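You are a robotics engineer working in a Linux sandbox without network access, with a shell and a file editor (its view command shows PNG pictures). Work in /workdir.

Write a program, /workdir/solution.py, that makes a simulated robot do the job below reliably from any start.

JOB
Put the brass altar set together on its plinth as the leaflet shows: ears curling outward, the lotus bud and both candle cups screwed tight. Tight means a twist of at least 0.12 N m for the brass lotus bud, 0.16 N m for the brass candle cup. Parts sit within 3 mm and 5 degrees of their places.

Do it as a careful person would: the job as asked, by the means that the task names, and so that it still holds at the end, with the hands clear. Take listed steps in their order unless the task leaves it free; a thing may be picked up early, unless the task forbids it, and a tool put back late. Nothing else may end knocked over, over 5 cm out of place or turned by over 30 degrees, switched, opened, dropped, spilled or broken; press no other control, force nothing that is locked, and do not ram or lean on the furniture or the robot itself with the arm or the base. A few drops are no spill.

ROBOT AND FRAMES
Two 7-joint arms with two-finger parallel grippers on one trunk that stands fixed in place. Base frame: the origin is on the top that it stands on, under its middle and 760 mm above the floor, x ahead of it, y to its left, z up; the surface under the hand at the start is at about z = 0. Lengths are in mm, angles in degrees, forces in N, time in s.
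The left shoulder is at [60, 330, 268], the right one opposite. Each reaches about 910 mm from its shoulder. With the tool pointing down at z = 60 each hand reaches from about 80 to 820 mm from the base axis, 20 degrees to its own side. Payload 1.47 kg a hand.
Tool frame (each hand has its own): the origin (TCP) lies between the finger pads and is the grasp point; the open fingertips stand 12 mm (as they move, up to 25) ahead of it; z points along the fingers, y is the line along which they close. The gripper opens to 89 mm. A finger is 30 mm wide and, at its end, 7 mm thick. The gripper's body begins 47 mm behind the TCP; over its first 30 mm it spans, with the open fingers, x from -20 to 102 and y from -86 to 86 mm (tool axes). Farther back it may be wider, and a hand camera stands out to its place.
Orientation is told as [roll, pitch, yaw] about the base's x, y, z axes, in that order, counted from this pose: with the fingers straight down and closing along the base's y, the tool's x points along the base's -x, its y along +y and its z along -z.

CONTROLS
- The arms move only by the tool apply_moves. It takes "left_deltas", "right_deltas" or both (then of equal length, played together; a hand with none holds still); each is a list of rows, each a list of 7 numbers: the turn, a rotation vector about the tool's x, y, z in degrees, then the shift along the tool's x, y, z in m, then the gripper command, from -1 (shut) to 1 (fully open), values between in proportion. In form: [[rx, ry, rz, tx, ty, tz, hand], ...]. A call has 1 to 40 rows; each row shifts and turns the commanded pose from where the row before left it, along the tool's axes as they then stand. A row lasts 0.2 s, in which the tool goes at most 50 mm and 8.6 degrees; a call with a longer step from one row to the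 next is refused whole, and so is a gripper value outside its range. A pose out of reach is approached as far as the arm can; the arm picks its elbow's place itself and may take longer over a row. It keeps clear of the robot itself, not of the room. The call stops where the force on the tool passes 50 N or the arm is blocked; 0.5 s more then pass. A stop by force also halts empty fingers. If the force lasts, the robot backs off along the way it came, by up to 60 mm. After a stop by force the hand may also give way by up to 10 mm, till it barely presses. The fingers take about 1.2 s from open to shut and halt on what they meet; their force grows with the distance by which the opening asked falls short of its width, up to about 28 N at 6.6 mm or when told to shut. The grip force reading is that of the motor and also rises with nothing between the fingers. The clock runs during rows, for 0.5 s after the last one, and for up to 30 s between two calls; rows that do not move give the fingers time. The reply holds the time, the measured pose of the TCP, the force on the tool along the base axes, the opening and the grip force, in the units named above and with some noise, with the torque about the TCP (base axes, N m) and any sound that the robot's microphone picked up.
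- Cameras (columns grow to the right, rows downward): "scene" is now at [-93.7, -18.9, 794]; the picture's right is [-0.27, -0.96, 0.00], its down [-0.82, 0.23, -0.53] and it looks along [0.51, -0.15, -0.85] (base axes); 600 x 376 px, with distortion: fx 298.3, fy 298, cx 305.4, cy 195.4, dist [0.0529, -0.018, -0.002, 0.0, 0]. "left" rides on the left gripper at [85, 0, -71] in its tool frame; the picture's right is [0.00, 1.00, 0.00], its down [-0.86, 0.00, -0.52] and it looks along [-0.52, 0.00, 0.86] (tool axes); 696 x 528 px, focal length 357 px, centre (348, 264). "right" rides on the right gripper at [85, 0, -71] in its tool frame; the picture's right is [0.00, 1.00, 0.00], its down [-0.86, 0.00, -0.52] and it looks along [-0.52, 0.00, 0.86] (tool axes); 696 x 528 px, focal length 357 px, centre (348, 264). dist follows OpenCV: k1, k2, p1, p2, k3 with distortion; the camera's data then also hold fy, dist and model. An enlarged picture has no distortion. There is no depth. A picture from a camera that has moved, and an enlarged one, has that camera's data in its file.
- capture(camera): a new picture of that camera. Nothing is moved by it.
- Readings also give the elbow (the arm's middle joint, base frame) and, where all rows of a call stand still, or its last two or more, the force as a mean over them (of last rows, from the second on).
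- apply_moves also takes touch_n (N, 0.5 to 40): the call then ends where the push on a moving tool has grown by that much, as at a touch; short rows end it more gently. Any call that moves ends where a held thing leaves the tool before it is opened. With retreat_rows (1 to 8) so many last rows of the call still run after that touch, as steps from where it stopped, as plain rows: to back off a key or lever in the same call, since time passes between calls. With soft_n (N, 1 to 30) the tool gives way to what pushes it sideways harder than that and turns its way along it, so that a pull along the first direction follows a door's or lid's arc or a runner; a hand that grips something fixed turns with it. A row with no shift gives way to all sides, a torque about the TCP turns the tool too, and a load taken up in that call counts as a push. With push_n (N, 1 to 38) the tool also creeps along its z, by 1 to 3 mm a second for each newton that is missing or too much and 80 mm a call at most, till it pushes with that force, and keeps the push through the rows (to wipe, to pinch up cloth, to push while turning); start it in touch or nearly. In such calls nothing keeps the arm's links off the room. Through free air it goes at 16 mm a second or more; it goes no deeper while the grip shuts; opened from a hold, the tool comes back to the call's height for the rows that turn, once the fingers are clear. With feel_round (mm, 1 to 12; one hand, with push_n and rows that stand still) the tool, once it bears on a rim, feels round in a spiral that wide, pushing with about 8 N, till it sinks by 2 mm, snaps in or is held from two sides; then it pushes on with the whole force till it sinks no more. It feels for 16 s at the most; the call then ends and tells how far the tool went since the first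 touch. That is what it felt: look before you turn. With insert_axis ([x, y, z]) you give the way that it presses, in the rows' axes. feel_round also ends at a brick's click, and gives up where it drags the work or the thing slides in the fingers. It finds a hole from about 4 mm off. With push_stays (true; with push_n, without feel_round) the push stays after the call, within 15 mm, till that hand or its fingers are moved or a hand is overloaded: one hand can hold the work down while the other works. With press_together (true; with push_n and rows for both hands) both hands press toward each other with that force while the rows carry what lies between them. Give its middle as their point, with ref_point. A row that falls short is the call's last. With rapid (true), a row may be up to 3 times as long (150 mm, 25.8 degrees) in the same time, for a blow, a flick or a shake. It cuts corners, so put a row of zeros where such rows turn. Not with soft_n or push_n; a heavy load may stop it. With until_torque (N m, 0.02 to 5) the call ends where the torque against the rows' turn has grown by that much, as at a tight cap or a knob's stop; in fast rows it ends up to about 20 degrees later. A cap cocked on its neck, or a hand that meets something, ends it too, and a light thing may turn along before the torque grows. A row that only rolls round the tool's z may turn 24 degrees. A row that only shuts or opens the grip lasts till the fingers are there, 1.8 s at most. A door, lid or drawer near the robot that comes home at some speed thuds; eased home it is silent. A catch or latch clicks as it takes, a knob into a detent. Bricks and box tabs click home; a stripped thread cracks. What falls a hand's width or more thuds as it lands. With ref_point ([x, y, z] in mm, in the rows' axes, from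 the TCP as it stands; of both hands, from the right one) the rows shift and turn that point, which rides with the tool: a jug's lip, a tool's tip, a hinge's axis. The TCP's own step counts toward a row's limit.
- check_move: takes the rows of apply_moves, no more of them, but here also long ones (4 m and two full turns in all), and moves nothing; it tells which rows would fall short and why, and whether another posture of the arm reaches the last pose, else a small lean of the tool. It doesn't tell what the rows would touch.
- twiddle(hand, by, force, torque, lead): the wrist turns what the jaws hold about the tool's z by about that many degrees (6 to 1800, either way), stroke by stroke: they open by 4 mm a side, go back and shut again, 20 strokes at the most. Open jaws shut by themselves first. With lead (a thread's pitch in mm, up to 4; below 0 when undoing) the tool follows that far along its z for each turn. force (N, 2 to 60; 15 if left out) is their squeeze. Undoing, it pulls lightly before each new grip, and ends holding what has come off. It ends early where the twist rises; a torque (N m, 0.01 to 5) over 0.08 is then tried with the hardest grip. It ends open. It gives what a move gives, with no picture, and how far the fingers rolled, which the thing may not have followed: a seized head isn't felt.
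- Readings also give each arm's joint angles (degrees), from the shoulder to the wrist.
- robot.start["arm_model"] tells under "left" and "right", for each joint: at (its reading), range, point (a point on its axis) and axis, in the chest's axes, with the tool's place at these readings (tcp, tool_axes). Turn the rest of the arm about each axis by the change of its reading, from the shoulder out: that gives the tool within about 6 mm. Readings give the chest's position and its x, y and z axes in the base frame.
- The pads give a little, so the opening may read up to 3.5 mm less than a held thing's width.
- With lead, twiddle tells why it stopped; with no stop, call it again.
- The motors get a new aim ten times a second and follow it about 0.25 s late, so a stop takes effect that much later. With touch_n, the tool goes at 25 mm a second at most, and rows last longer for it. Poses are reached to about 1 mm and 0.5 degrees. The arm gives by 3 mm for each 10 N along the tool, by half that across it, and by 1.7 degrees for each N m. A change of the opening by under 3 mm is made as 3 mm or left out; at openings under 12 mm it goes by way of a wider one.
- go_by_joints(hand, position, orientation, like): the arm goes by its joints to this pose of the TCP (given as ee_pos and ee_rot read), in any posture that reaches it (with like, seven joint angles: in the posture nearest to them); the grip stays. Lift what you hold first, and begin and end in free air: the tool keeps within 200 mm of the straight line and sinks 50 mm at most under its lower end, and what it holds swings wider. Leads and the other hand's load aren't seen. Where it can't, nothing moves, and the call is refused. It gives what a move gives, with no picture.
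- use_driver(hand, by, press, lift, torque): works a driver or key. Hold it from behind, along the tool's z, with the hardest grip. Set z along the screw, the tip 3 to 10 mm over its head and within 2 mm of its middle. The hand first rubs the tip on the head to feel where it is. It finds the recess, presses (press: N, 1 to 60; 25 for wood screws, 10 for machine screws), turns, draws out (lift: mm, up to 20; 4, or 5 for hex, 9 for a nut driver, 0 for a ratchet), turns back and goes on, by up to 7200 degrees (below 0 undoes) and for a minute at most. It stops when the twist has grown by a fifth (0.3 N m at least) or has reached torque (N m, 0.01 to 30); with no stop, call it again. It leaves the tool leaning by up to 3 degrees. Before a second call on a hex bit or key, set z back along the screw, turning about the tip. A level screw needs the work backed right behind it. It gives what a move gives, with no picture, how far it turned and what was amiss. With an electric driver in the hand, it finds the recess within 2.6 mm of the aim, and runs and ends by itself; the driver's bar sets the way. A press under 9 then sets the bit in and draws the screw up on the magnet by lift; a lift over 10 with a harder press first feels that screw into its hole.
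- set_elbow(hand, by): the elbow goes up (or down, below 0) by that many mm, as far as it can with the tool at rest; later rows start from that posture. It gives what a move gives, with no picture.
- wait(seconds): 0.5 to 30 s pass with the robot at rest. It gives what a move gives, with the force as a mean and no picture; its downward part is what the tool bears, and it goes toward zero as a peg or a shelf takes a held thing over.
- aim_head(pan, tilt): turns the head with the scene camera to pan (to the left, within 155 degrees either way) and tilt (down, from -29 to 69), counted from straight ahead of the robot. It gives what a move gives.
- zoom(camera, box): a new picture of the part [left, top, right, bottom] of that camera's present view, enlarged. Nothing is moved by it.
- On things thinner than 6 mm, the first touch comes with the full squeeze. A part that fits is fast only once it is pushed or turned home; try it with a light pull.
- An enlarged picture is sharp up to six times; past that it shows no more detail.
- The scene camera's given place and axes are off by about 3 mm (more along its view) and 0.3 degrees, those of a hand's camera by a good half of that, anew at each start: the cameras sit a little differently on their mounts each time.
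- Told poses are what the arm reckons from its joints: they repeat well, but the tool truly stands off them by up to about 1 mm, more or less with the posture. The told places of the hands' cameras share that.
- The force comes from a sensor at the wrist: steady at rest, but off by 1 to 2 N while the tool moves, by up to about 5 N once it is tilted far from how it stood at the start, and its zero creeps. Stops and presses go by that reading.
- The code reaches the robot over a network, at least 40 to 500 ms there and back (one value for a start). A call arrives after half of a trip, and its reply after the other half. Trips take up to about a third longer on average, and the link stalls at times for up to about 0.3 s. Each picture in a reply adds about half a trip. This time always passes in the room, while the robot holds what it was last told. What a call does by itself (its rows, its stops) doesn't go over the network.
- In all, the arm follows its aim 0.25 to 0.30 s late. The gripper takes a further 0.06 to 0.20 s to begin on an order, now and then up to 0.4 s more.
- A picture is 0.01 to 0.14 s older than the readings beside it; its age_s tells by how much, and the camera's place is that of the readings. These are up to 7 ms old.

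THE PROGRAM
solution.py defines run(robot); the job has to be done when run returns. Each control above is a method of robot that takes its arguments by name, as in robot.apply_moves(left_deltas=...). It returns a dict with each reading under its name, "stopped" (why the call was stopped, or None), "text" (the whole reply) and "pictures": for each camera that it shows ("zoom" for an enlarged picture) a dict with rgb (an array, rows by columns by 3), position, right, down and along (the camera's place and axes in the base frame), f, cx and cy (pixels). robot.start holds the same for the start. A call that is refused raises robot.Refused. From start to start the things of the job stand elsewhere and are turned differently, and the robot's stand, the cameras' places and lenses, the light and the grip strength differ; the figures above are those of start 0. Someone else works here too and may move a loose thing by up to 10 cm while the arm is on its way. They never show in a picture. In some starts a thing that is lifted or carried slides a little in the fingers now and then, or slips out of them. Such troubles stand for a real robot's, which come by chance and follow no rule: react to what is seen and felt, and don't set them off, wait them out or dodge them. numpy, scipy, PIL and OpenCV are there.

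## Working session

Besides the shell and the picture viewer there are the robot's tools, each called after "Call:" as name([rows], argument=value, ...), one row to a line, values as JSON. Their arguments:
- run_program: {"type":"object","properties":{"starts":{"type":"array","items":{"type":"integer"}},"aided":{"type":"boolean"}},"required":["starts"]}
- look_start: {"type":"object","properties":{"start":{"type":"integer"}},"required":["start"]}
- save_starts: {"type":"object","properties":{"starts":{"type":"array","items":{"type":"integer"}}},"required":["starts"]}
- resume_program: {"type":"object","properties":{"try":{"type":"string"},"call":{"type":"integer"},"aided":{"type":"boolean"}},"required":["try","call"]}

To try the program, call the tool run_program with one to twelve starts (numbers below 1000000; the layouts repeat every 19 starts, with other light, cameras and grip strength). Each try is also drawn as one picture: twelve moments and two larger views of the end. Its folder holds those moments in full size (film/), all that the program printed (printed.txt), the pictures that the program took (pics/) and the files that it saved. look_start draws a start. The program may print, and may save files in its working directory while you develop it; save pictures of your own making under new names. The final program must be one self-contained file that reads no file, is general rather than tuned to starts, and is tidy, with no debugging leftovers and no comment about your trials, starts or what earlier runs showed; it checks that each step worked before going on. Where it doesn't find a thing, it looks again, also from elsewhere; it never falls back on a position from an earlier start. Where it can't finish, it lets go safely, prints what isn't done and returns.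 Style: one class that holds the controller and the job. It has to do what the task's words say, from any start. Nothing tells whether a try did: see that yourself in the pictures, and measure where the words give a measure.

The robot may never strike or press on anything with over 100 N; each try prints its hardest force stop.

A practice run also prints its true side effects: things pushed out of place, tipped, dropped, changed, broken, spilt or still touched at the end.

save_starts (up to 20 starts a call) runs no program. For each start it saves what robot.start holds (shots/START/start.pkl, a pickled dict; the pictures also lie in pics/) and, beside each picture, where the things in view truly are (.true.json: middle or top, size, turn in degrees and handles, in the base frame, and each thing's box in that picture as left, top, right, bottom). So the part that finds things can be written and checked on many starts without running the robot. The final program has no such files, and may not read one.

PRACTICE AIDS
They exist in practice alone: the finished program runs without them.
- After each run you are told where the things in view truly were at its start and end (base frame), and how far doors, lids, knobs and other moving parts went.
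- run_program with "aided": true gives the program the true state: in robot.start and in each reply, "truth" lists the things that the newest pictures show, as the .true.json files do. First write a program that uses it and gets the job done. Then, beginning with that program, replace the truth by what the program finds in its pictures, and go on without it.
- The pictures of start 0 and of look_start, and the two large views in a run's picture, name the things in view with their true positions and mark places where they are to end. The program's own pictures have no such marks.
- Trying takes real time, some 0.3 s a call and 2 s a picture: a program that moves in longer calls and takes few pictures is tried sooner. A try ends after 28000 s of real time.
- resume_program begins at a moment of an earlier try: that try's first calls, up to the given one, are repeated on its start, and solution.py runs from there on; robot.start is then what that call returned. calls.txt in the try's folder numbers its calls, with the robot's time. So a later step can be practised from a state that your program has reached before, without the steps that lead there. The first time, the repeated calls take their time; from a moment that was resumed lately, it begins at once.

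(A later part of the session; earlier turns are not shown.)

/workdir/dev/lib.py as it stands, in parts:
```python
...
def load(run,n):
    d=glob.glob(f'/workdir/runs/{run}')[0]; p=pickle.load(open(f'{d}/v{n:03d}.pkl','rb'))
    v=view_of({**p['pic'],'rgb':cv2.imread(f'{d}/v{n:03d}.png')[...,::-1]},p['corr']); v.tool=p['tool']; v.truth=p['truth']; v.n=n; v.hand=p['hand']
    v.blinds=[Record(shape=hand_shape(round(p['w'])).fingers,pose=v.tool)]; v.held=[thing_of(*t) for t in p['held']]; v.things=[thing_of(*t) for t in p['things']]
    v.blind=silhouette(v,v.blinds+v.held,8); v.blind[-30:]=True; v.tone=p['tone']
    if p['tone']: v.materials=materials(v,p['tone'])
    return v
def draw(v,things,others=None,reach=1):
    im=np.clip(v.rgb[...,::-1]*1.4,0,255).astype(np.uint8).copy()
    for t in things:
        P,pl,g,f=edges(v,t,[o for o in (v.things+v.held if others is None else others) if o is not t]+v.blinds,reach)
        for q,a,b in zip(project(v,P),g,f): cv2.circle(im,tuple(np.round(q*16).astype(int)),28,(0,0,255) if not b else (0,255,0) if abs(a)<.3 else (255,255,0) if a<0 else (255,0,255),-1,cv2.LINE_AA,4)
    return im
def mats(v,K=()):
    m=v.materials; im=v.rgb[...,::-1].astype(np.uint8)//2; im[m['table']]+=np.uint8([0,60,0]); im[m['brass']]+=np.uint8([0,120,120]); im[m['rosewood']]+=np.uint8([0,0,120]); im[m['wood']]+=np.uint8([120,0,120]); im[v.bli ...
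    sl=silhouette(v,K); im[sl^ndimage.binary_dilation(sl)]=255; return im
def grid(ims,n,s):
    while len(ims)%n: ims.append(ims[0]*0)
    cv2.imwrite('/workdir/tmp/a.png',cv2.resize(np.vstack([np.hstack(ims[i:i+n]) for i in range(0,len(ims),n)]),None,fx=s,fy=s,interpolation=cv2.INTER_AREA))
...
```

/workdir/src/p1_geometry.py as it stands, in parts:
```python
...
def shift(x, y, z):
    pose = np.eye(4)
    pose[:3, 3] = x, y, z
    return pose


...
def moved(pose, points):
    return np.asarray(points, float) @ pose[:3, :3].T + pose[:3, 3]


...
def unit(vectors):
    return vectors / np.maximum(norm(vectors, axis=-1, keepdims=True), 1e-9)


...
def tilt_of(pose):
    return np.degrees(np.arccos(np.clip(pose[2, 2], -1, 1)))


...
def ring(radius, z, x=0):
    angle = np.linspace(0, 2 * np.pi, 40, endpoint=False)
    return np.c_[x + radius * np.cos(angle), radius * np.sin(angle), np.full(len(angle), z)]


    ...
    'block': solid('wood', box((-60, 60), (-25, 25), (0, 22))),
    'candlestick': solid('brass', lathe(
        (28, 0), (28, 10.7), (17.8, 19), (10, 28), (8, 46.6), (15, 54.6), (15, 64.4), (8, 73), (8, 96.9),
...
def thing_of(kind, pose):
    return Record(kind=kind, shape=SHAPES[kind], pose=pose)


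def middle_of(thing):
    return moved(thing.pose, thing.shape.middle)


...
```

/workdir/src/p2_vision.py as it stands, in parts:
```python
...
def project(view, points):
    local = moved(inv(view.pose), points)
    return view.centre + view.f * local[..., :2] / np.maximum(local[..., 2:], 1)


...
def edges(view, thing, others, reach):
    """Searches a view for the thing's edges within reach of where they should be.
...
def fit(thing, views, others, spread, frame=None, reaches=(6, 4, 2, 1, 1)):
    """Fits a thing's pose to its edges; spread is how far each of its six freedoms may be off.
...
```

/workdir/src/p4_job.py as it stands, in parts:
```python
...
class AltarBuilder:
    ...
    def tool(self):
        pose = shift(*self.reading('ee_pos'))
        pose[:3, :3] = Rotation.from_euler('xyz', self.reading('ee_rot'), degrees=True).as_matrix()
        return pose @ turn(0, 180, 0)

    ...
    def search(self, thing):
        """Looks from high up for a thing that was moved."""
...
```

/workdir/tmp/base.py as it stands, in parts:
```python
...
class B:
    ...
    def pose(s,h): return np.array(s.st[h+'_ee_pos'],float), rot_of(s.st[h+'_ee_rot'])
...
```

View /workdir/tmp/a.png

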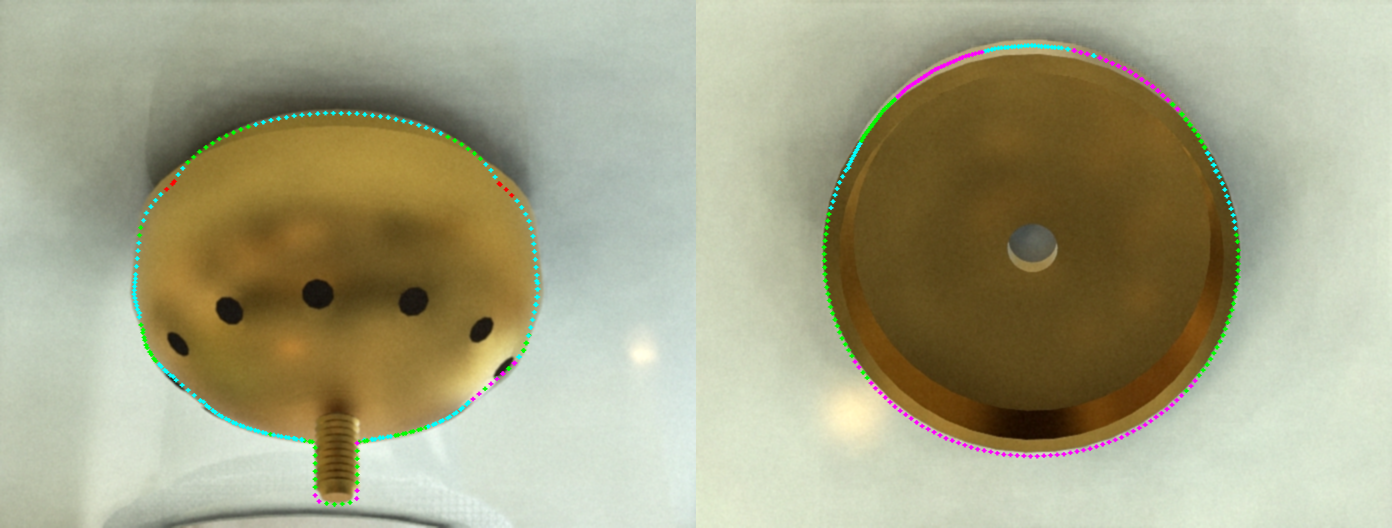

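```bash
cd /workdir/dev && cat > t.py <<'E'
from lib import *
ims=[]
for run,n in ((27,43),(28,52),(28,56),(28,58),(28,96),(31,50),(21,109),(21,113),(30,79),(29,43)):
    v=load(f'019_start{run}',n); tr=[t for t in v.truth if 'lid' in t['name']][0]['centre']
    t=thing_of('lid',shift(tr[0],tr[1],0)); r=fit(t,[v],[],(8,8,5,.1,.1,.01)); 
    d=v.pose[:3,3]-tr
    print(run,n,round(r.match,2),(r.pose-t.pose)[:3,3],'ray',unit(d),norm(d).round(),'tool lean',round(180-tilt_of(v.tool)),'f',round(v.f), moved(inv(v.tool),tr))
    t.pose=r.pose
    ims+= [draw(v,[t],[])]
grid(ims[:8:2],2,.9)
E
python3 t.py; grep -h correction ../runs/019_*/log.txt
```

```text
27 43 0.77 [-0.87  0.27  0.75] ray [0.88 0.02 0.47] 172.0 tool lean 30 f 1220 [-4.49  1.5  72.53]
28 52 0.79 [-1.52 -0.19  0.52] ray [0.8 0.  0.6] 184.0 tool lean 30 f 1183 [11.69  0.22 97.92]
28 56 0.81 [-0.16  0.03  1.5 ] ray [ 0.92 -0.    0.39] 156.0 tool lean 30 f 1100 [-10.95  -0.57  52.86]
28 58 0.8 [-0.06  0.03  1.22] ray [ 0.92 -0.01  0.39] 156.0 tool lean 30 f 1096 [-10.63  -1.99  52.31]
28 96 0.8 [-0.5   0.25  1.09] ray [ 0.9  -0.01  0.44] 156.0 tool lean 30 f 1140 [-2.61 -0.32 58.91]
31 50 0.78 [-0.6   0.2   0.43] ray [0.78 0.21 0.59] 188.0 tool lean 30 f 1189 [10.73  1.05 98.66]
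21 109 0.76 [-0.95 -0.13  2.13] ray [0.86 0.23 0.46] 160.0 tool lean 30 f 1144 [-3.3   0.07 60.38]
21 113 0.76 [-1.22 -0.    2.04] ray [0.88 0.23 0.42] 156.0 tool lean 30 f 1124 [-6.95 -0.93 52.76]
30 79 1.0 [-0.09 -0.61 -0.59] ray [0.15 0.26 0.95] 287.0 tool lean 0 f 1818 [  0.28   1.08 198.69]
29 43 0.95 [0.43 0.29 0.09] ray [ 0.32 -0.32  0.89] 195.0 tool lean 0 f 1234 [ -0.7    2.14 100.96]
      correction [ 1.11  4.37 -2.64  0.4   0.15  0.18]
      correction [-1.05  2.55 -1.29 -0.06  0.09 -0.12]
      correction [ 2.63  2.07 -0.05  0.2   0.24 -0.1 ]
      correction [ 1.08  1.4  -1.08  0.16 -0.08 -0.12]
      correction [-0.91  0.95 -3.44  0.24  0.17 -0.08]
      correction [ 0.84  3.2  -0.19 -0.03  0.17  0.09]
      correction [-1.22 -0.14 -0.86 -0.15  0.09  0.07]
      correction [ 3.    0.11 -3.13  0.02  0.01 -0.14]
      correction [ 1.01  3.1  -5.15  0.08  0.07  0.15]
      correction [ 0.89  2.02 -3.54 -0.09 -0.12  0.03]
      correction [-0.95  3.08 -1.66  0.2   0.13  0.03]
```

View /workdir/tmp/a.png

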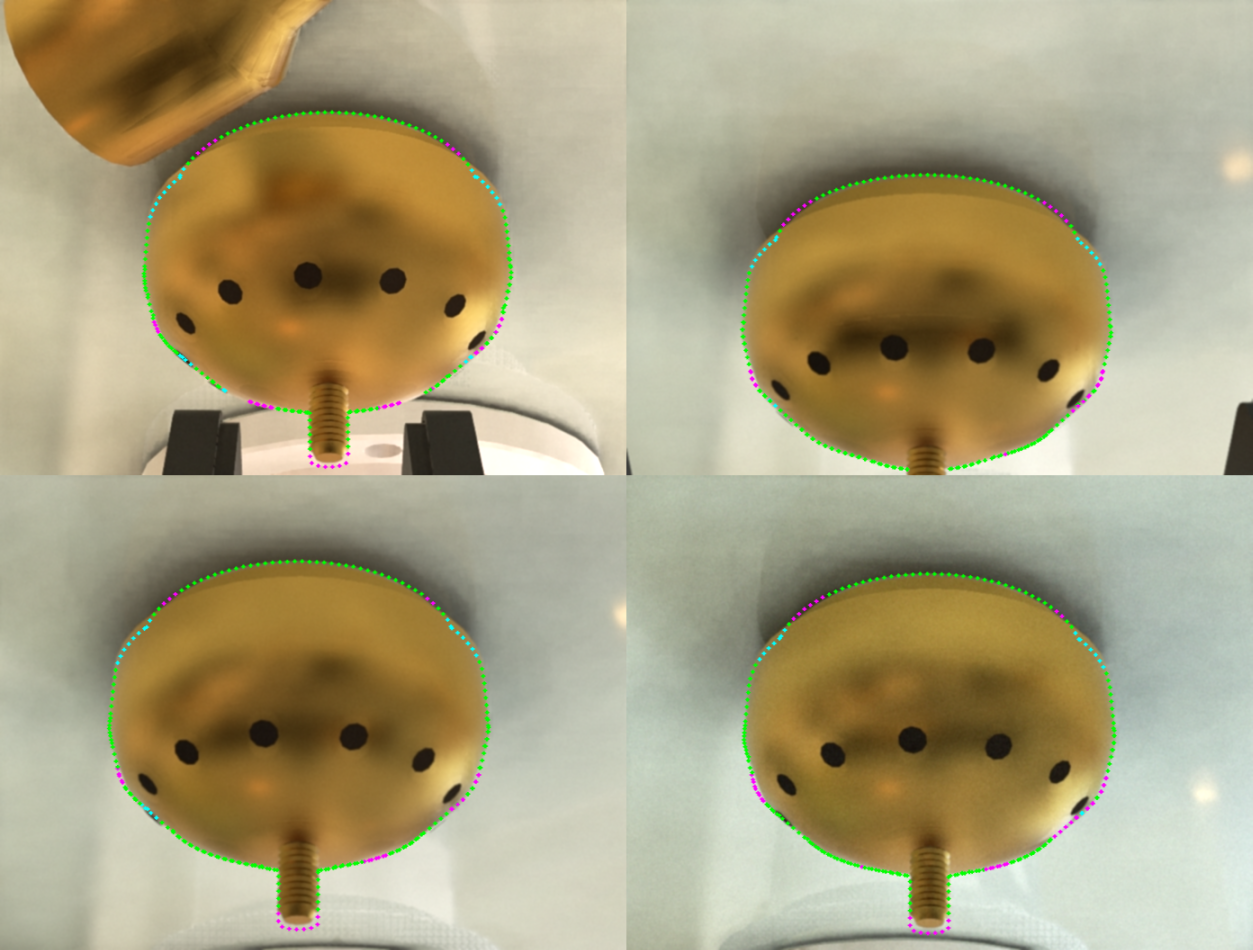

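```bash
cd /workdir/dev && cat > prof.py <<'E'
from lib import *
from scipy.optimize import least_squares
V=[]
for run,n in ((27,43),(28,52),(28,56),(28,96),(31,50),(21,109),(30,79),(29,43),(27,46),(25,92)):
    v=load(f'019_start{run}',n); tr=[t for t in v.truth if 'lid' in t['name']][0]['centre']
    t=thing_of('lid',shift(tr[0],tr[1],0)); t.pose=fit(t,[v],[],(8,8,5,.1,.1,.01)).pose
    P,pl,g,f=edges(v,t,v.blinds,2); ok=f&(abs(g)<1.8)
    V.append((v,t.pose[:3,3],project(v,(P-pl*g[:,None])[ok])))
p0=np.array([(25.4,0),(25.4,5),(29.15,7),(29.15,15.3),(27.4,21.3),(19.7,28.5),(10,32.8),(2.9,34),(2.8,44.5)])
def sd(poly,q):
    h=cv2.convexHull(poly.astype(np.float32),returnPoints=False)[:,0]; poly=poly[h]
    e=np.roll(poly,-1,0)-poly; n=unit(e[:,::-1]*(1,-1)); n*=np.sign(((poly-poly.mean(0))*n).sum())
    return ((q[:,None]-poly)*n).sum(-1).max(1)
def res(x):
    p=x[:p0.size].reshape(-1,2); o=x[p0.size:].reshape(-1,3); out=[((p-p0)*0.1).ravel(),[p[0,1]*30],o[:,2]*1]
    for (v,_,q),at in zip(V,o):
        d=np.min([sd(project(v,np.vstack([ring(*a),ring(*b)])+at),q) for a,b in zip(p,p[1:])],0)
        out.append(d*norm(at-v.pose[:3,3])/v.f)
    return np.concatenate(out)
r=least_squares(res,np.r_[p0.ravel(),np.concatenate([a for _,a,_ in V])],loss='cauchy',f_scale=0.3,max_nfev=25,diff_step=None)
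print(r.x[:p0.size].reshape(-1,2).round(2).tolist(), r.x[p0.size:].reshape(-1,3), np.percentile(abs(r.fun),[50,90]))
E
time python3 prof.py
```

```text
[[23.86, 0.0], [25.4, 5.0], [28.98, 6.55], [29.07, 15.82], [26.55, 23.17], [19.77, 29.41], [11.02, 33.19], [2.95, 34.0], [2.69, 44.52]] [[ 200.03 -315.68    0.18]
 [ 205.92 -329.16    0.4 ]
 [ 277.35 -322.98    0.72]
 [ 277.37 -322.75    0.46]
 [ 208.78 -282.39    0.28]
 [ 255.61 -286.02    1.33]
 [ 191.   -140.45   -0.05]
 [ 262.49 -550.77   -0.  ]
 [ 298.13 -496.36   -0.05]
 [ 513.28 -347.21   -0.49]] [0.07 0.26]
real	0m17.410s
user	0m19.447s
sys	0m0.104s
```

```bash
cd /workdir && show(){ awk -v a="#$2 " -v b="#$3 " 'index($0,a){p=1} p{print} index($0,b){exit}' runs/$1/log.txt | sed 's/ \+/ /g; s/ r -\?[0-9.]* -\?[0-9.]* -\?[0-9.]* F/ F/; s/ q [-0-9 ]*/ /; s/sw=0.00//; s/ t=[0-9.]*//' | cut -c1-${4:-150}; }; declare -f show > dev/show.sh; echo 'show "$@"' >> dev/show.sh; show 019_start25 146 176; echo; show 019_start28 478 489
```

```text
 #478 apply6 touch_n=4 r p 395.0 -88.3 202.8 F -0.3 -0.6 -1.3 Tz 0.02 w 24.4 g 28 
 look 128 #479 [bud [394.0, -89.0, 187.0] y-61.0 t0]
 fit measure lid [128] m=0.97 n=79  d= [-0.16 -0.28 0.11] [-0.01 0.02 -0. ] at [393.22 -88.77 111.02]
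 fit measure lid [126, 128] m=0.92 n=205  d= [0.4 0.26 0.54] [-0.02 0.02 -0. ] at [393.79 -88.23 111.45]
 #480 apply3 touch_n=4 r p 394.2 -88.1 193.8 F 0.0 -0.4 -1.1 Tz 0.02 w 24.4 g 28 
 #481 apply2 touch_n=4 r p 394.2 -88.1 193.9 F 0.1 -0.5 -1.3 Tz 0.01 w 24.4 g 28 
 #482 apply2 touch_n=4 r p 395.1 -88.3 194.8 F 0.2 -0.3 -1.2 Tz 0.01 w 24.4 g 28 
 #483 apply2 touch_n=4 r p 395.1 -88.2 194.8 F 0.1 -0.1 -1.3 Tz 0.01 w 24.4 g 28 
 #484 apply2 touch_n=4 r p 395.2 -87.5 193.8 F -0.2 -0.6 -0.9 Tz 0.02 w 24.4 g 27 
 #485 apply4 touch_n=3.5 r p 394.9 -87.8 190.6 F -1.0 -0.9 -2.7 Tz 0.01 w 24.4 g 28 STOP 3 (right hand): touch; the commanded pose now lies on the row
 #486 apply4 r p 394.9 -87.5 193.9 F -0.3 -0.4 -3.1 Tz 0.01 w 24.4 g 28 
 #487 apply3 r p 394.9 -87.7 190.7 F -0.6 -0.5 -2.8 Tz 0.01 w 24.4 g 28 
 #488 apply1 r p 395.3 -87.5 191.2 F -0.3 -0.5 -0.6 Tz 0.01 w 37.2 g 0 
 !! insert the bud was wedged in its seat
 !! mount the bud was wedged in its seat
>let_go real=1438
 #489 apply2 r p 395.1 -88.3 203.6 F -0.3 -0.6 -0.6 Tz 0.01 w 37.2 g 0 
```

```bash
cd /workdir && ls runs/019_start22/pics | wc -l; ls runs/019_start22/pics | sed -n 100,112p; grep -n "aim_head" -A1 runs/019_start22/calls.txt; cat > dev/t.py <<'E'
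from lib import *
import json
ims=[]
for run in (22,21,25,28,31,33):
    for f in sorted(glob.glob(f'/workdir/runs/019_start{run}/pics/*zoom.json')):
        j=json.load(open(f))
        if j['position'][2]>700:
            im=cv2.imread(f[:-4]+'png'); print(f[14:],im.shape,j['f']); ims.append(cv2.resize(im,(600,376))); break
grid(ims,3,.7)
E
cd dev; python3 t.py
```

```text
256
236_zoom.png
241_zoom.json
241_zoom.png
247_zoom.json
247_zoom.png
248_zoom.json
248_zoom.png
252_zoom.json
252_zoom.png
254_zoom.json
254_zoom.png
256_zoom.json
256_zoom.png
211:211 507.0 s aim_head
212-212 507.5 s zoom
--
230:230 553.2 s aim_head
231-231 553.8 s zoom
019_start22/pics/254_zoom.json (377, 600, 3) 1711.0
019_start21/pics/354_zoom.json (377, 600, 3) 1339.3
019_start25/pics/174_zoom.json (377, 600, 3) 1529.8
019_start28/pics/202_zoom.json (377, 600, 3) 1281.3
019_start31/pics/227_zoom.json (377, 600, 3) 1454.2
019_start33/pics/189_zoom.json (377, 600, 3) 1294.5
```

View /workdir/tmp/a.png

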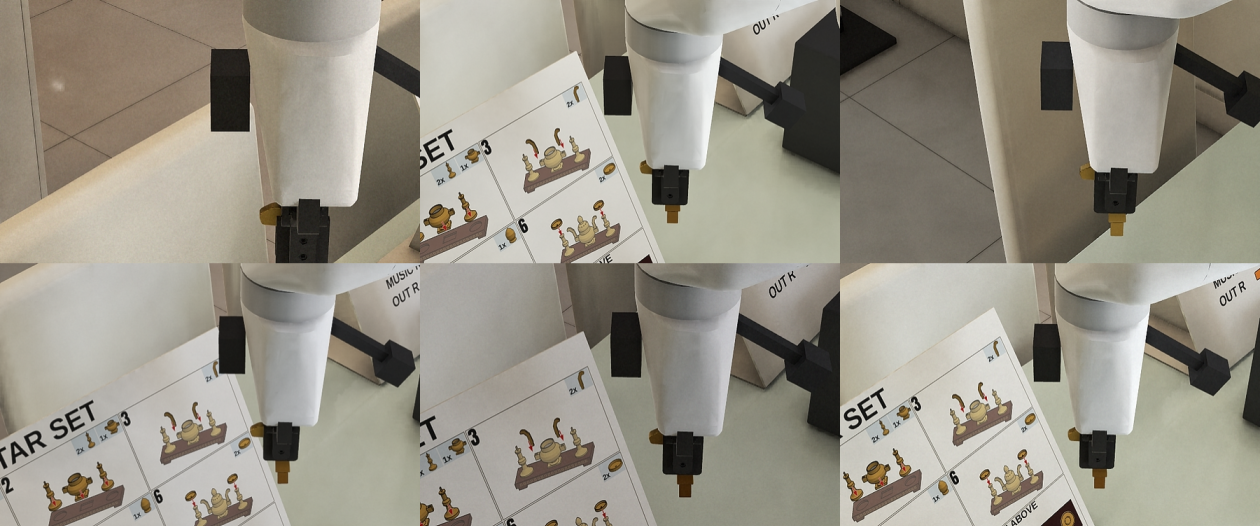

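```bash
cd /workdir && cat > dev/show.sh <<'E'
#!/bin/bash
python3 - "$@" <<'P'
import sys,re
run,a,b=sys.argv[1],int(sys.argv[2]),int(sys.argv[3]); w=int(sys.argv[4]) if len(sys.argv)>4 else 150; n=0
for l in open(f'/workdir/runs/{run}/log.txt'):
    m=re.search(r'#(\d+)',l); n=int(m[1]) if m else n
    if a<=n<=b:
        l=re.sub(' +',' ',l.rstrip())
        if w<=150: l=re.sub(r' q [-\d ]*',' ',re.sub(r' r -?[\d.]+ -?[\d.]+ -?[\d.]+ F',' F',l))
        print(re.sub(r' t=[\d.]+| sw=0.00|; the commanded pose.*| \((right|left) hand\)| real=\d+','',l)[:w])
P
E
chmod +x dev/show.sh; dev/show.sh 019_start25 146 176; cat > dev/t.py <<'E'
from lib import *
ims=[]
for run,n in ((25,36),(22,50),(21,84),(33,57),(25,52),(28,43)):
    v=load(f'019_start{run}',n); t=v.held[0]; v.held=[]
    ims.append(draw(v,[t])[:,174:522])
grid(ims,3,1.1)
E
cd dev; python3 t.py
```

```text
 look 40 #146
 held ear 40 d [-1.23 0.01 1.4 ] -0.0 ('err', array([ 1.7 , -0.09, -2.57]), 'tilt', 1, 1)
 #147 apply15 r p 311.2 -457.5 213.1 F 0.0 0.2 -0.4 Tz 0.01 w 5.9 g 28 
 #148 apply12 touch_n=4 r p 310.3 -457.5 162.1 F -0.1 0.3 -0.4 Tz 0.01 w 5.9 g 27 
 look 41 #149 [ear [304.0, -450.0, 143.0] y132.0 t0]
 fit measure censer [41] m=0.87 n=261 d= [-0.61 0.07 -0.25] [0.02 0.01 0.16] at [ 347.91 -499.44 24.64]
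 fit measure censer [39, 41] m=0.89 n=596 d= [-0.37 -0.1 0.64] [0.01 0.02 0.04] at [ 348.14 -499.6 25.53]
 #150 apply3 touch_n=4 r p 310.8 -457.8 153.9 F -0.3 0.2 -0.6 Tz 0.01 w 5.9 g 27 
 #151 apply2 touch_n=4 r p 310.8 -457.8 154.0 F -0.1 0.1 -0.4 Tz 0.01 w 5.9 g 27 
 #152 apply2 touch_n=4 r p 310.8 -456.6 153.7 F -0.3 0.1 -0.6 Tz 0.01 w 5.9 g 28 
 #153 apply2 touch_n=4 r p 309.6 -457.4 153.6 F -0.1 0.2 -0.5 Tz 0.01 w 5.9 g 27 
 #154 apply2 touch_n=4 r p 310.9 -457.5 153.7 F 0.0 0.2 -0.6 Tz 0.01 w 5.9 g 28 
 #155 apply6 touch_n=3.5 r p 309.9 -456.8 147.4 F -0.6 1.3 0.0 Tz 0.01 w 5.9 g 27 STOP 3: touch
 #156 apply5 touch_n=6 r p 309.8 -456.6 147.2 F -0.7 1.0 -0.2 Tz 0.01 w 5.9 g 28 STOP 2: touch
 #157 apply3 r p 310.9 -457.1 150.8 F -0.1 0.2 -0.3 Tz 0.01 w 5.9 g 28 
 #158 apply3 r p 310.6 -456.9 156.2 F -0.2 0.1 -0.4 Tz 0.01 w 5.9 g 27 
>hover ear True
>show_ear
 #159 apply4 r p 310.6 -456.9 213.4 F -0.2 0.1 -0.5 Tz 0.01 w 5.9 g 27 
 #160 apply27 r p 511.6 -118.5 261.3 F -0.1 -0.1 -0.4 Tz 0.01 w 5.9 g 28 
 look 42 #161
 held ear 42 d [ 0.75 -0.05 -1.03] 0.0 ('err', array([ 0.65, -0.09, -2.03]), 'tilt', 1, 1)
 #162 aim_h0 pan=-7.136759901078877 tilt=41.9118107194901 r p 511.5 -118.4 261.2 F -0.2 -0.1 -0.4 Tz 0.01 w 5.9 g 27 
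 fit show_ear ear [-1] m=0.81 n=52 d= [ 2.65 -0.22 1.9 ] [ 0.25 -0.29 -0.08] at [ 511.34 -122.75 200.17]
 fit show_ear ear [-1] m=0.78 n=54 d= [ 0.01 -0.09 0.07] [ 0.1 -0.16 -0.03] at [ 511.57 -120.12 202.01]
 look 43 #164
 held ear 43 d [0.03 0.11 0.02] -0.0 ('err', array([ 0.63, -0.2 , -2.02]), 'tilt', 1, 1)
>examine censer
 #165 apply26 r p 309.7 -457.2 216.4 F -0.1 0.0 -0.5 Tz 0.01 w 5.9 g 28 
 look 44 #166 [ear [316.0, -451.0, 197.0] y45.0 t1]
 fit measure censer [44] m=0.89 n=332 d= [ 0.83 -0.15 -0.24] [ 0.02 -0.03 -0.38] at [ 348.97 -499.75 25.3 ]
 look 45 #167
 held ear 45 d [-0.79 0. 1.14] -0.0 ('err', array([ 2.14, -0.13, -2.95]), 'tilt', 1, 1)
 #168 apply15 r p 311.4 -457.6 214.1 F -0.3 0.1 -0.7 Tz 0.01 w 5.9 g 28 
 #169 apply12 touch_n=4 r p 311.9 -457.6 162.3 F -0.2 -0.2 -0.3 Tz 0.01 w 5.9 g 27 
 look 46 #170
 fit measure censer [46] m=0.88 n=258 d= [-0.62 0.22 -0.25] [ 0.02 0.01 -0.01] at [ 348.35 -499.53 25.05]
 fit measure censer [44, 46] m=0.89 n=586 d= [-0.31 -0.04 0.52] [0.01 0.01 0.03] at [ 348.66 -499.79 25.82]
 #171 apply3 touch_n=4 r p 310.4 -457.4 153.3 F -0.1 0.3 -0.5 Tz 0.01 w 5.9 g 27 
 #172 apply2 touch_n=4 r p 311.5 -457.4 154.3 F 0.1 0.1 -0.5 Tz 0.01 w 5.9 g 27 
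 #173 apply6 touch_n=3.5 r p 311.8 -457.7 148.2 F -0.2 0.3 0.6 Tz 0.01 w 5.9 g 27 STOP 3: touch
 #174 apply5 touch_n=6 r p 311.6 -457.7 148.2 F 0.1 0.0 0.3 Tz 0.01 w 5.9 g 27 STOP 2: touch
 #175 apply3 r p 311.3 -457.4 151.4 F -0.2 0.2 -0.8 Tz 0.01 w 5.9 g 28 
 #176 apply3 r p 311.2 -457.2 156.1 F -0.1 0.2 -0.7 Tz 0.01 w 5.9 g 28 
>hover ear True
>show_ear
```

View /workdir/tmp/a.png

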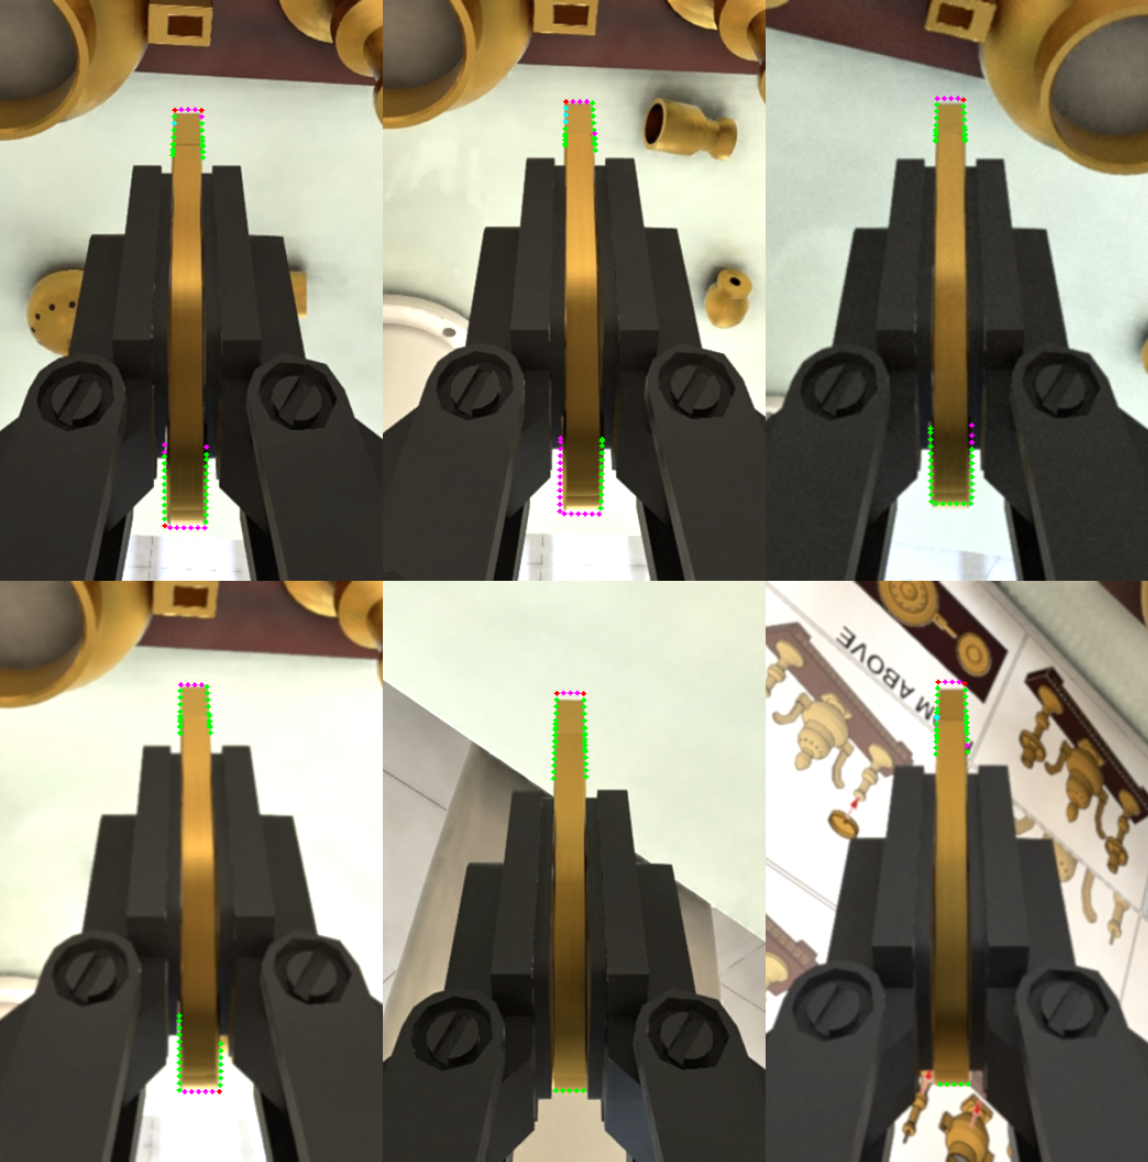

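```bash
cd /workdir && for d in runs/019_* runs/018_*; do grep -h "^>hover\|^>insert" $d/log.txt | awk '/^>insert/{printf " %s:", ($3 ~ /real/)? $2 : $3} /^>hover/{printf "h"}' | sed 's/candlestick/st/g'; echo " $d"; done; dev/show.sh 019_start25 370 379; dev/show.sh 019_start25 481 485; dev/show.sh 019_start28 196 203; grep -A3 ">hover censer" runs/019_start29/log.txt | cut -c1-150
```

```text
 st:h st:h st:h censer:h ear:h ear:h runs/019_start21
 st:h st:h censer:h ear:h ear:hh runs/019_start22
 st:h st:h censer:h ear:h runs/019_start23
 st:h st:h censer:h ear:hhhhh ear:h ear:h lid:h runs/019_start25
 st:h st:h censer:h ear:h ear:h lid:h bud:h pan:h pan:h cup:h cup:h runs/019_start27
 st:h st:h censer:h ear:h ear:hh lid:h bud:h pan:h pan:h cup:h cup:h runs/019_start28
 st:h st:h censer:h ear:h ear:h lid:h bud:hh pan:h pan:h cup:hh cup:h runs/019_start29
 st:h st:h censer:hh ear:h ear:h lid:h bud:h pan:h pan:h cup:h cup:h runs/019_start30
 st:h st:h censer:h ear:h ear:h lid:h bud:h pan:h pan:h cup:h cup:h runs/019_start31
 st:h st:hh censer:h ear:hh ear:h lid:h bud:h pan:h pan:h cup:h cup:h runs/019_start33
 runs/019_start35
 st:h runs/018_start22
 st:h st:h censer:h ear:h ear:h lid:h bud:h pan:h pan:h cup:h cup:h runs/018_start24
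 st:h st:h censer:h ear:h ear:h runs/018_start25
 st:h st:h censer:h ear:h ear:h lid:h bud:h pan:h pan:h cup:h cup:h runs/018_start26
 #370 apply11 r p 483.9 -190.2 72.7 F -0.7 -0.1 -1.0 Tz 0.02 w 36.7 g 0 
 #371 apply9 touch_n=5 r p 483.1 -190.9 33.4 F -0.6 0.1 -0.8 Tz -0.01 w 36.7 g 0 
 look 98 #372
 fit reach_for bud [98] m=0.99 n=189 d= [-0.71 -0.12 0.05] [ 0. 0. -0.28] at [ 513.49 -195.12 12.68]
 fit reach_for bud [97, 98] m=0.97 n=380 d= [-0.39 -0.15 -0.7 ] [-0. -0.01 -0.16] at [ 513.8 -195.16 11.92]
 #373 apply3 touch_n=4 r p 482.8 -190.2 26.7 F -0.6 0.2 -0.8 Tz -0.03 w 37.2 g 0 
>pick bud
 #374 apply1 r p 482.8 -190.1 26.7 F -0.9 0.2 -1.1 Tz -0.02 w 24.9 g 28 
 #375 apply7 r p 482.1 -190.7 48.1 F -0.7 0.0 -1.8 Tz -0.01 w 24.9 g 28 
>set_down
 #376 apply3 r p 481.7 -190.6 88.6 F -0.4 0.2 -1.9 Tz -0.03 w 24.9 g 28 
 #377 apply14 r p 517.1 -171.4 71.9 F -0.3 0.1 -0.6 Tz 0.01 w 17.9 g 1 
 !! set_down the bud slipped out of the fingers
 !! mount the bud slipped out of the fingers
>let_go
 #378 apply1 r p 516.9 -171.5 71.9 F -0.4 0.0 -0.6 Tz 0.0 w 30.0 g 0 
 MOVED brass lotus bud [564.0, -149.0, 18.0] [577.0, -72.0, 12.0] yaw -93.0 -103.0 tilt 90
 #379 apply2 r p 517.0 -171.6 76.0 F -0.5 -0.2 -0.5 Tz -0.01 w 30.0 g 0 
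 #481 apply3 touch_n=4 r p 567.9 -70.1 29.8 F -0.9 -0.2 -0.4 Tz 0.02 w 36.4 g 0 
>pick bud
 #482 apply1 r p 567.8 -70.1 29.8 F -1.0 -0.1 -0.3 Tz 0.02 w 24.1 g 28 
 #483 apply7 r p 568.1 -70.7 51.3 F -0.9 -0.3 -1.4 Tz 0.04 w 24.1 g 28 
>set_down
 #484 apply13 r p 568.9 -70.3 329.4 F -0.8 -0.1 -1.4 Tz 0.01 w 24.1 g 29 
 #485 apply18 r p 527.5 -71.3 328.2 F -0.8 -0.3 -0.7 Tz 0.05 w 0.0 g 23 heard: thud STOP 4: the held thing left the tool
 MOVED brass lotus bud [578.0, -72.0, 312.0] [545.0, -54.0, 22.0] yaw -103.0 -179.0 tilt 47
 !! set_down the bud slipped out of the fingers
 !! mount the bud slipped out of the fingers
>let_go
 #196 apply2 touch_n=4 r p 429.8 -131.9 156.6 F 0.1 0.0 -0.3 Tz 0.0 w 6.0 g 28 
 #197 apply2 touch_n=4 r p 429.8 -130.8 156.3 F -0.1 -0.1 -0.6 Tz 0.0 w 6.0 g 27 
 #198 apply2 touch_n=4 r p 429.8 -130.9 156.3 F 0.3 0.0 -0.1 Tz 0.0 w 6.0 g 27 
 #199 apply2 touch_n=4 r p 429.8 -130.9 156.3 F 0.2 -0.1 -0.3 Tz 0.01 w 6.0 g 27 
 #200 apply6 touch_n=3.5 r p 430.1 -130.7 153.6 F 0.3 -0.5 0.1 Tz 0.0 w 6.0 g 27 STOP 3: touch
 #201 apply3 push_n=5 feel_round=2 r p 430.7 -131.6 137.5 F 0.2 -0.5 1.4 Tz 0.0 w 6.0 g 27 the right tool went since the first touch: [0.3, -0.4, -14.
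 #202 apply3 touch_n=6 r p 430.9 -131.5 137.5 F 0.0 -0.7 1.2 Tz 0.01 w 6.0 g 28 STOP 3: touch
 #203 apply1 r p 430.9 -131.5 137.4 F -0.3 -0.3 0.5 Tz 0.01 w 17.9 g 0 
>mount lid
>examine lid
>hover censer False real=564
>examine plinth real=564
   #107 t=217.8 apply7 r p 288.8 -262.0 255.8 r -0.1 0.1 136.3 F -0.1 -0.2 -5.7 Tz 0.0 w 58.0 g 28 q 2 -51 11 151 9 79 51
   #108 t=220.8 apply10 r p 327.3 -116.3 256.5 r -0.1 -0.1 135.1 F -0.2 0.0 -5.6 Tz 0.0 w 58.0 g 28 q 4 -30 29 137 15 71 70
```

View /workdir/runs/019_start25/film.png

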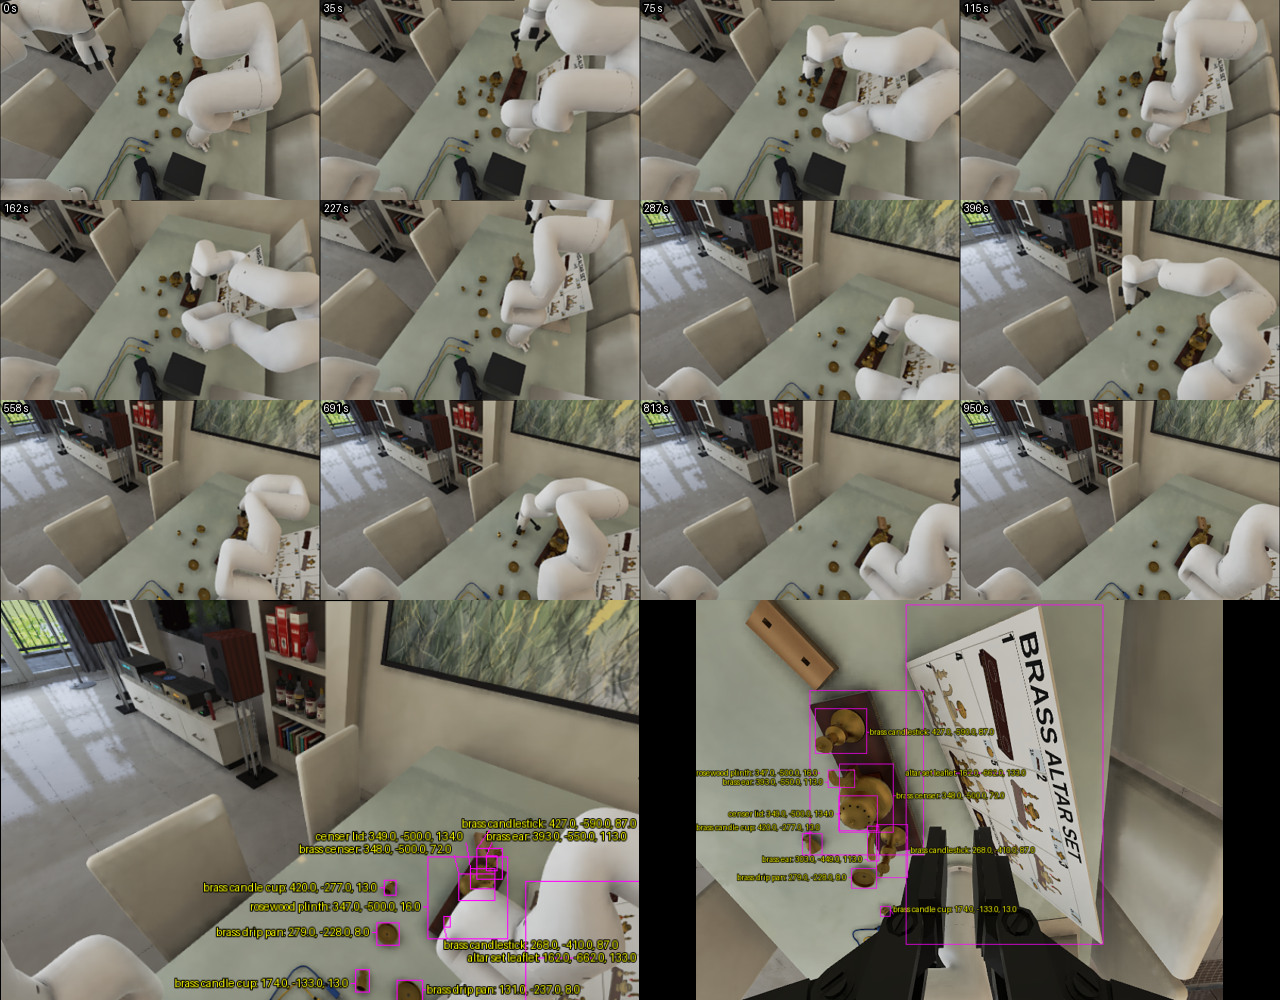

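```bash
cd /workdir && dev/show.sh 019_start25 380 414 | grep look | tr '\n' ' '; dev/show.sh 019_start31 432 448;  cat > dev/t.py <<'E'
from lib import *
ims=[]
for run,n in ((25,108),(25,110),(25,111),(25,112),(31,83)):
    v=load(f'019_start{run}',n); ims.append(mats(v))
v=load('019_start31',81); t=v.held[0]; v.held=[]; ims.append(draw(v,[t]))
grid(ims,3,.65)
E
cd dev; python3 t.py
```

```text
 look 99 #385 [bud [577.0, -72.0, 12.0] y-103.0 t90]  look 100 #387  look 101 #389  look 102 #391  look 103 #393  look 104 #396  look 105 #398  look 106 #400  look 107 #402  look 108 #404  look 109 #406  look 110 #408  look 111 #410  look 112 #412  look 113 #414  look 80 #432
 fit reach_for cup [80] m=0.76 n=159 d= [-0.69 0.58 0.28] [-0.07 -0.04 0.73] at [ 555.77 -361.54 11.05]
 fit reach_for cup [79, 80] m=0.84 n=350 d= [0.29 0.01 0.51] [-0.05 -0.03 -0.03] at [ 556.75 -362.11 11.28]
 #433 apply3 touch_n=4 r p 573.3 -388.9 31.9 F 0.5 0.0 0.3 Tz 0.01 w 37.7 g 0 
>pick cup
 #434 apply1 r p 573.3 -388.8 31.9 F 0.6 0.1 0.1 Tz 0.01 w 26.4 g 28 
 #435 apply7 r p 573.6 -388.6 53.6 F 0.4 -0.1 -0.7 Tz 0.0 w 26.4 g 28 
>set_down
 #436 apply3 r p 573.4 -389.3 93.1 F 0.4 0.0 -0.6 Tz 0.0 w 26.4 g 28 
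 #437 apply13 r p 608.0 -409.7 74.2 F 0.4 0.1 -0.4 Tz -0.04 w 26.4 g 28 
 look 81 #438 [cup [610.0, -428.0, 61.0] y11.0 t2]
 HELD cup 81 d [ 8.39 -0.2 10.61] 20.4 ('err', array([-2.69, 1.85, -4.91]), 'tilt', 2, 20)
 #439 apply2 r p 607.7 -409.6 93.0 F 0.1 -0.1 -0.6 Tz 0.0 w 26.4 g 28 
 #440 apply5 r p 608.4 -410.4 92.2 F 0.2 0.0 -0.5 Tz -0.02 w 26.4 g 28 
 #441 apply8 touch_n=4 r p 607.3 -410.5 61.4 F 0.2 0.0 -0.4 Tz -0.01 w 26.4 g 28 
 #442 apply7 touch_n=3 r p 608.7 -409.5 40.7 F 0.4 0.0 0.4 Tz -0.01 w 26.4 g 28 STOP 7: touch
 #443 apply1 r p 608.6 -409.6 40.6 F 0.2 -0.2 0.3 Tz -0.01 w 38.3 g 0 
 MOVED brass candle cup [610.0, -422.0, 22.0] [607.0, -407.0, 20.0] yaw 11.0 19.0 tilt 0
>examine cup
 #444 apply3 r p 607.5 -410.0 93.9 F 0.0 0.0 0.2 Tz 0.0 w 38.3 g 0 
 #445 apply10 r p 611.9 -426.5 119.0 F 0.3 -0.1 0.1 Tz -0.01 w 38.3 g 0 
 look 82 #446 [cup [607.0, -407.0, 20.0] y19.0 t0]
 identify cup -> bud [82] m=0.13 n=180 tilt=90 mid [ 625.54 -423.8 12.52] was [ 611.39 -427.34 20.05]
>search cup
 #447 apply11 r p 572.6 -421.0 330.3 F 0.6 0.3 0.1 Tz -0.02 w 38.3 g 0 
 look 83 #448
 !! search the cup is not where it was
 !! examine the cup is not where it was
 !! mount the cup is not where it was
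>let_go
```

View /workdir/tmp/a.png

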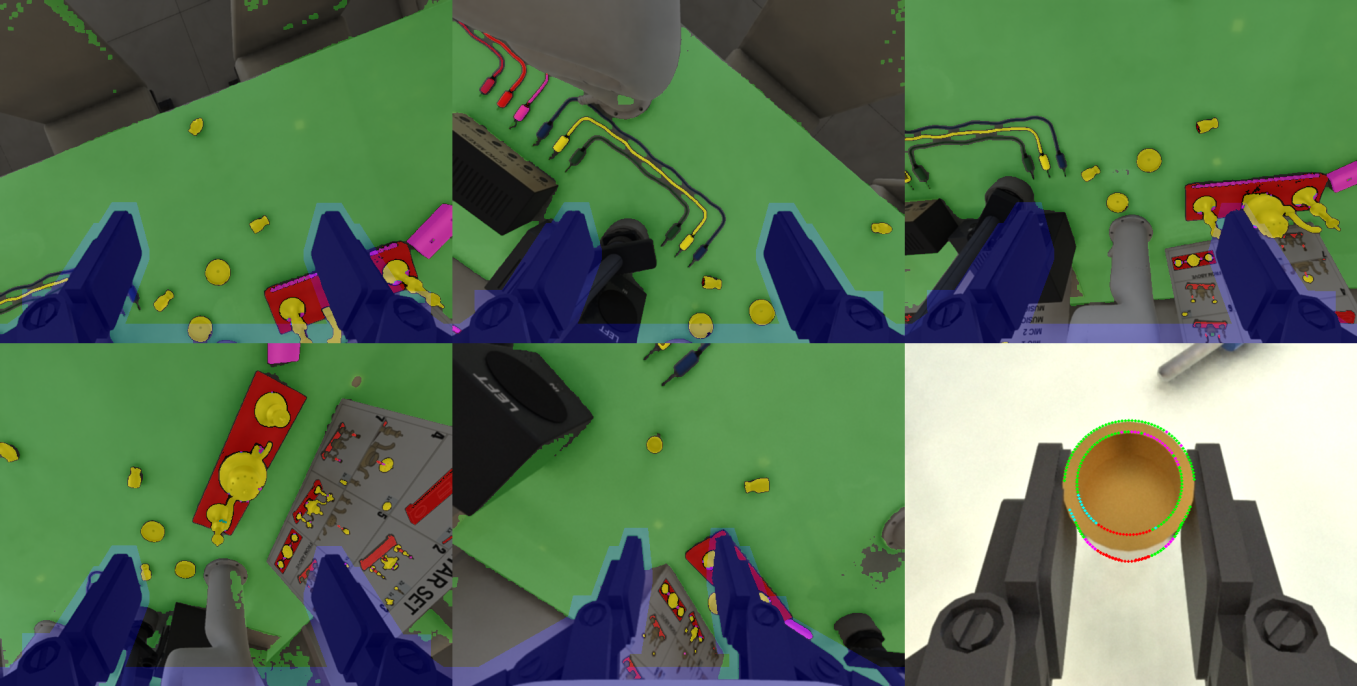

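```bash
cd /workdir/dev && cat > heldset.py <<'E'
from lib import *
import re
def heldset(pat='019_*'):
    out=[]
    for d in sorted(glob.glob('/workdir/runs/'+pat)):
        first=None; slid=0
        for l in open(d+'/log.txt'):
            if l.startswith('>pick'): first=None; slid=0
            if 'SLID' in l: slid=1
            m=re.match(r' +(held|HELD) (\w+) (\d+) d',l)
            if m:
                v=load(d.split('/')[-1],int(m[3]))
                if first is None: first=inv(v.tool)@v.held[0].pose
                v.first=first; v.run=d[-2:]; v.slid=slid; v.kind=m[2]; v.held=[]; out.append(v)
    return out
E
cat > t.py <<'E'
from heldset import *
for v in heldset():
    if v.kind!='ear' or v.slid: continue
    t=thing_of('ear',v.tool@v.first); P,pl,g,f=edges(v,t,v.blinds,3)
    L=moved(inv(t.pose),P); e=f&(abs(pl@v.pose[:3,0])<.3)
    tr=min(v.truth,key=lambda x:norm(x['centre']-middle_of(t)))
    print(v.run,v.n,'xdir',round(v.first[0,0]),[(L[e&s].mean(0)[::2].round(1).tolist(),round(float(np.median(g[e&s])),2)) for s in (L[:,2]<20,L[:,2]>40) if (e&s).any()],(tr['centre']-middle_of(t))@t.pose[:3,:3])
E
python3 t.py; python3 - <<'E'
import cv2,numpy as np
ims=[cv2.resize(cv2.imread(f'/workdir/runs/019_start{r}/pics/{n}_zoom.png')[y-70:y+60,x-50:x+50],None,fx=4,fy=4,interpolation=cv2.INTER_CUBIC) for r,n,x,y in ((25,174,390,290),(31,227,372,290),(33,189,368,280))]
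cv2.imwrite('/workdir/tmp/a.png',np.hstack(ims))
E
```

```text
21 84 xdir -1 [([-5.0, 1.0], 1.19), ([21.0, 76.2], 0.11)] [-0.12  0.28  0.75]
21 85 xdir -1 [([-5.0, 1.0], 0.6), ([21.0, 76.2], -0.62)] [ 0.45 -0.95  0.82]
21 86 xdir -1 [([-5.0, 1.0], -0.94), ([21.0, 76.2], -0.48)] [ 0.45 -0.96  0.93]
21 88 xdir -1 [([-5.0, 1.0], 1.16), ([21.0, 76.2], -0.23)] [-0.07  0.9   0.5 ]
21 93 xdir -1 [([-5.0, 1.0], 0.52), ([21.0, 76.2], 0.16)] [-0.27  1.38 -0.09]
22 45 xdir -1 [([-5.0, 1.0], 0.43), ([21.0, 76.2], 0.15)] [0.34 0.58 0.5 ]
22 50 xdir -1 [([-5.0, 1.0], 0.33), ([21.0, 76.2], 0.97)] [ 0.66 -0.12 -0.48]
22 51 xdir -1 [([-5.0, 1.0], 0.35), ([21.0, 76.2], 0.29)] [-0.15  0.07  0.63]
22 53 xdir -1 [([-5.0, 1.0], 0.33), ([21.0, 76.2], 0.95)] [ 0.84 -0.04  0.04]
22 55 xdir -1 [([-5.0, 1.0], 0.41), ([21.0, 76.2], 0.27)] [ 0.05 -0.47  0.09]
22 57 xdir -1 [([-5.0, 1.0], 0.36), ([21.0, 76.2], 0.92)] [-0.28 -0.39 -0.2 ]
23 50 xdir -1 [([-5.0, 1.0], 0.76), ([21.0, 76.2], -0.09)] [0.56 0.07 0.69]
25 36 xdir -1 [([-5.0, 1.0], 0.83), ([21.0, 76.2], 0.91)] [0.51 0.34 0.2 ]
25 81 xdir 1 [([5.0, 1.0], 0.48), ([10.0, 72.0], 0.23)] [0.76 0.29 0.45]
27 36 xdir -1 [([-5.0, 1.0], 0.71), ([21.0, 76.2], 0.04)] [ 0.24  0.56 -0.03]
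27 41 xdir -1 [([-5.0, 1.0], 0.58), ([21.0, 76.2], 0.03)] [-0.14  0.15  0.25]
28 36 xdir -1 [([-5.0, 1.0], -0.05), ([21.0, 76.2], 0.71)] [-0.7  -0.1  -0.13]
29 36 xdir -1 [([-5.0, 1.0], 1.03), ([21.0, 76.2], -0.58)] [-0.13 -0.    0.98]
29 41 xdir -1 [([-5.0, 1.0], 0.99), ([21.0, 76.2], -0.35)] [0.05 0.08 0.56]
30 39 xdir -1 [([-5.0, 1.0], 0.77), ([21.0, 76.2], -0.04)] [ 0.31 -0.57 -0.28]
30 44 xdir -1 [([-5.0, 1.0], 0.85), ([21.0, 76.2], -0.38)] [-0.14  0.13  0.22]
31 39 xdir -1 [([-5.0, 1.0], 0.75), ([21.0, 76.2], -0.14)] [0.56 0.2  0.04]
33 57 xdir -1 [([-5.0, 1.0], 0.44), ([21.0, 76.2], 0.74)] [0.03 0.11 0.58]
33 58 xdir -1 [([-5.0, 1.0], 0.43), ([21.0, 76.2], 0.36)] [1.   0.59 0.67]
33 59 xdir -1 [([-5.0, 1.0], 0.47), ([21.0, 76.2], 0.82)] [1.   0.57 0.66]
33 61 xdir -1 [([-5.0, 1.0], 0.49), ([21.0, 76.2], 0.76)] [ 0.25 -0.21 -0.01]
```

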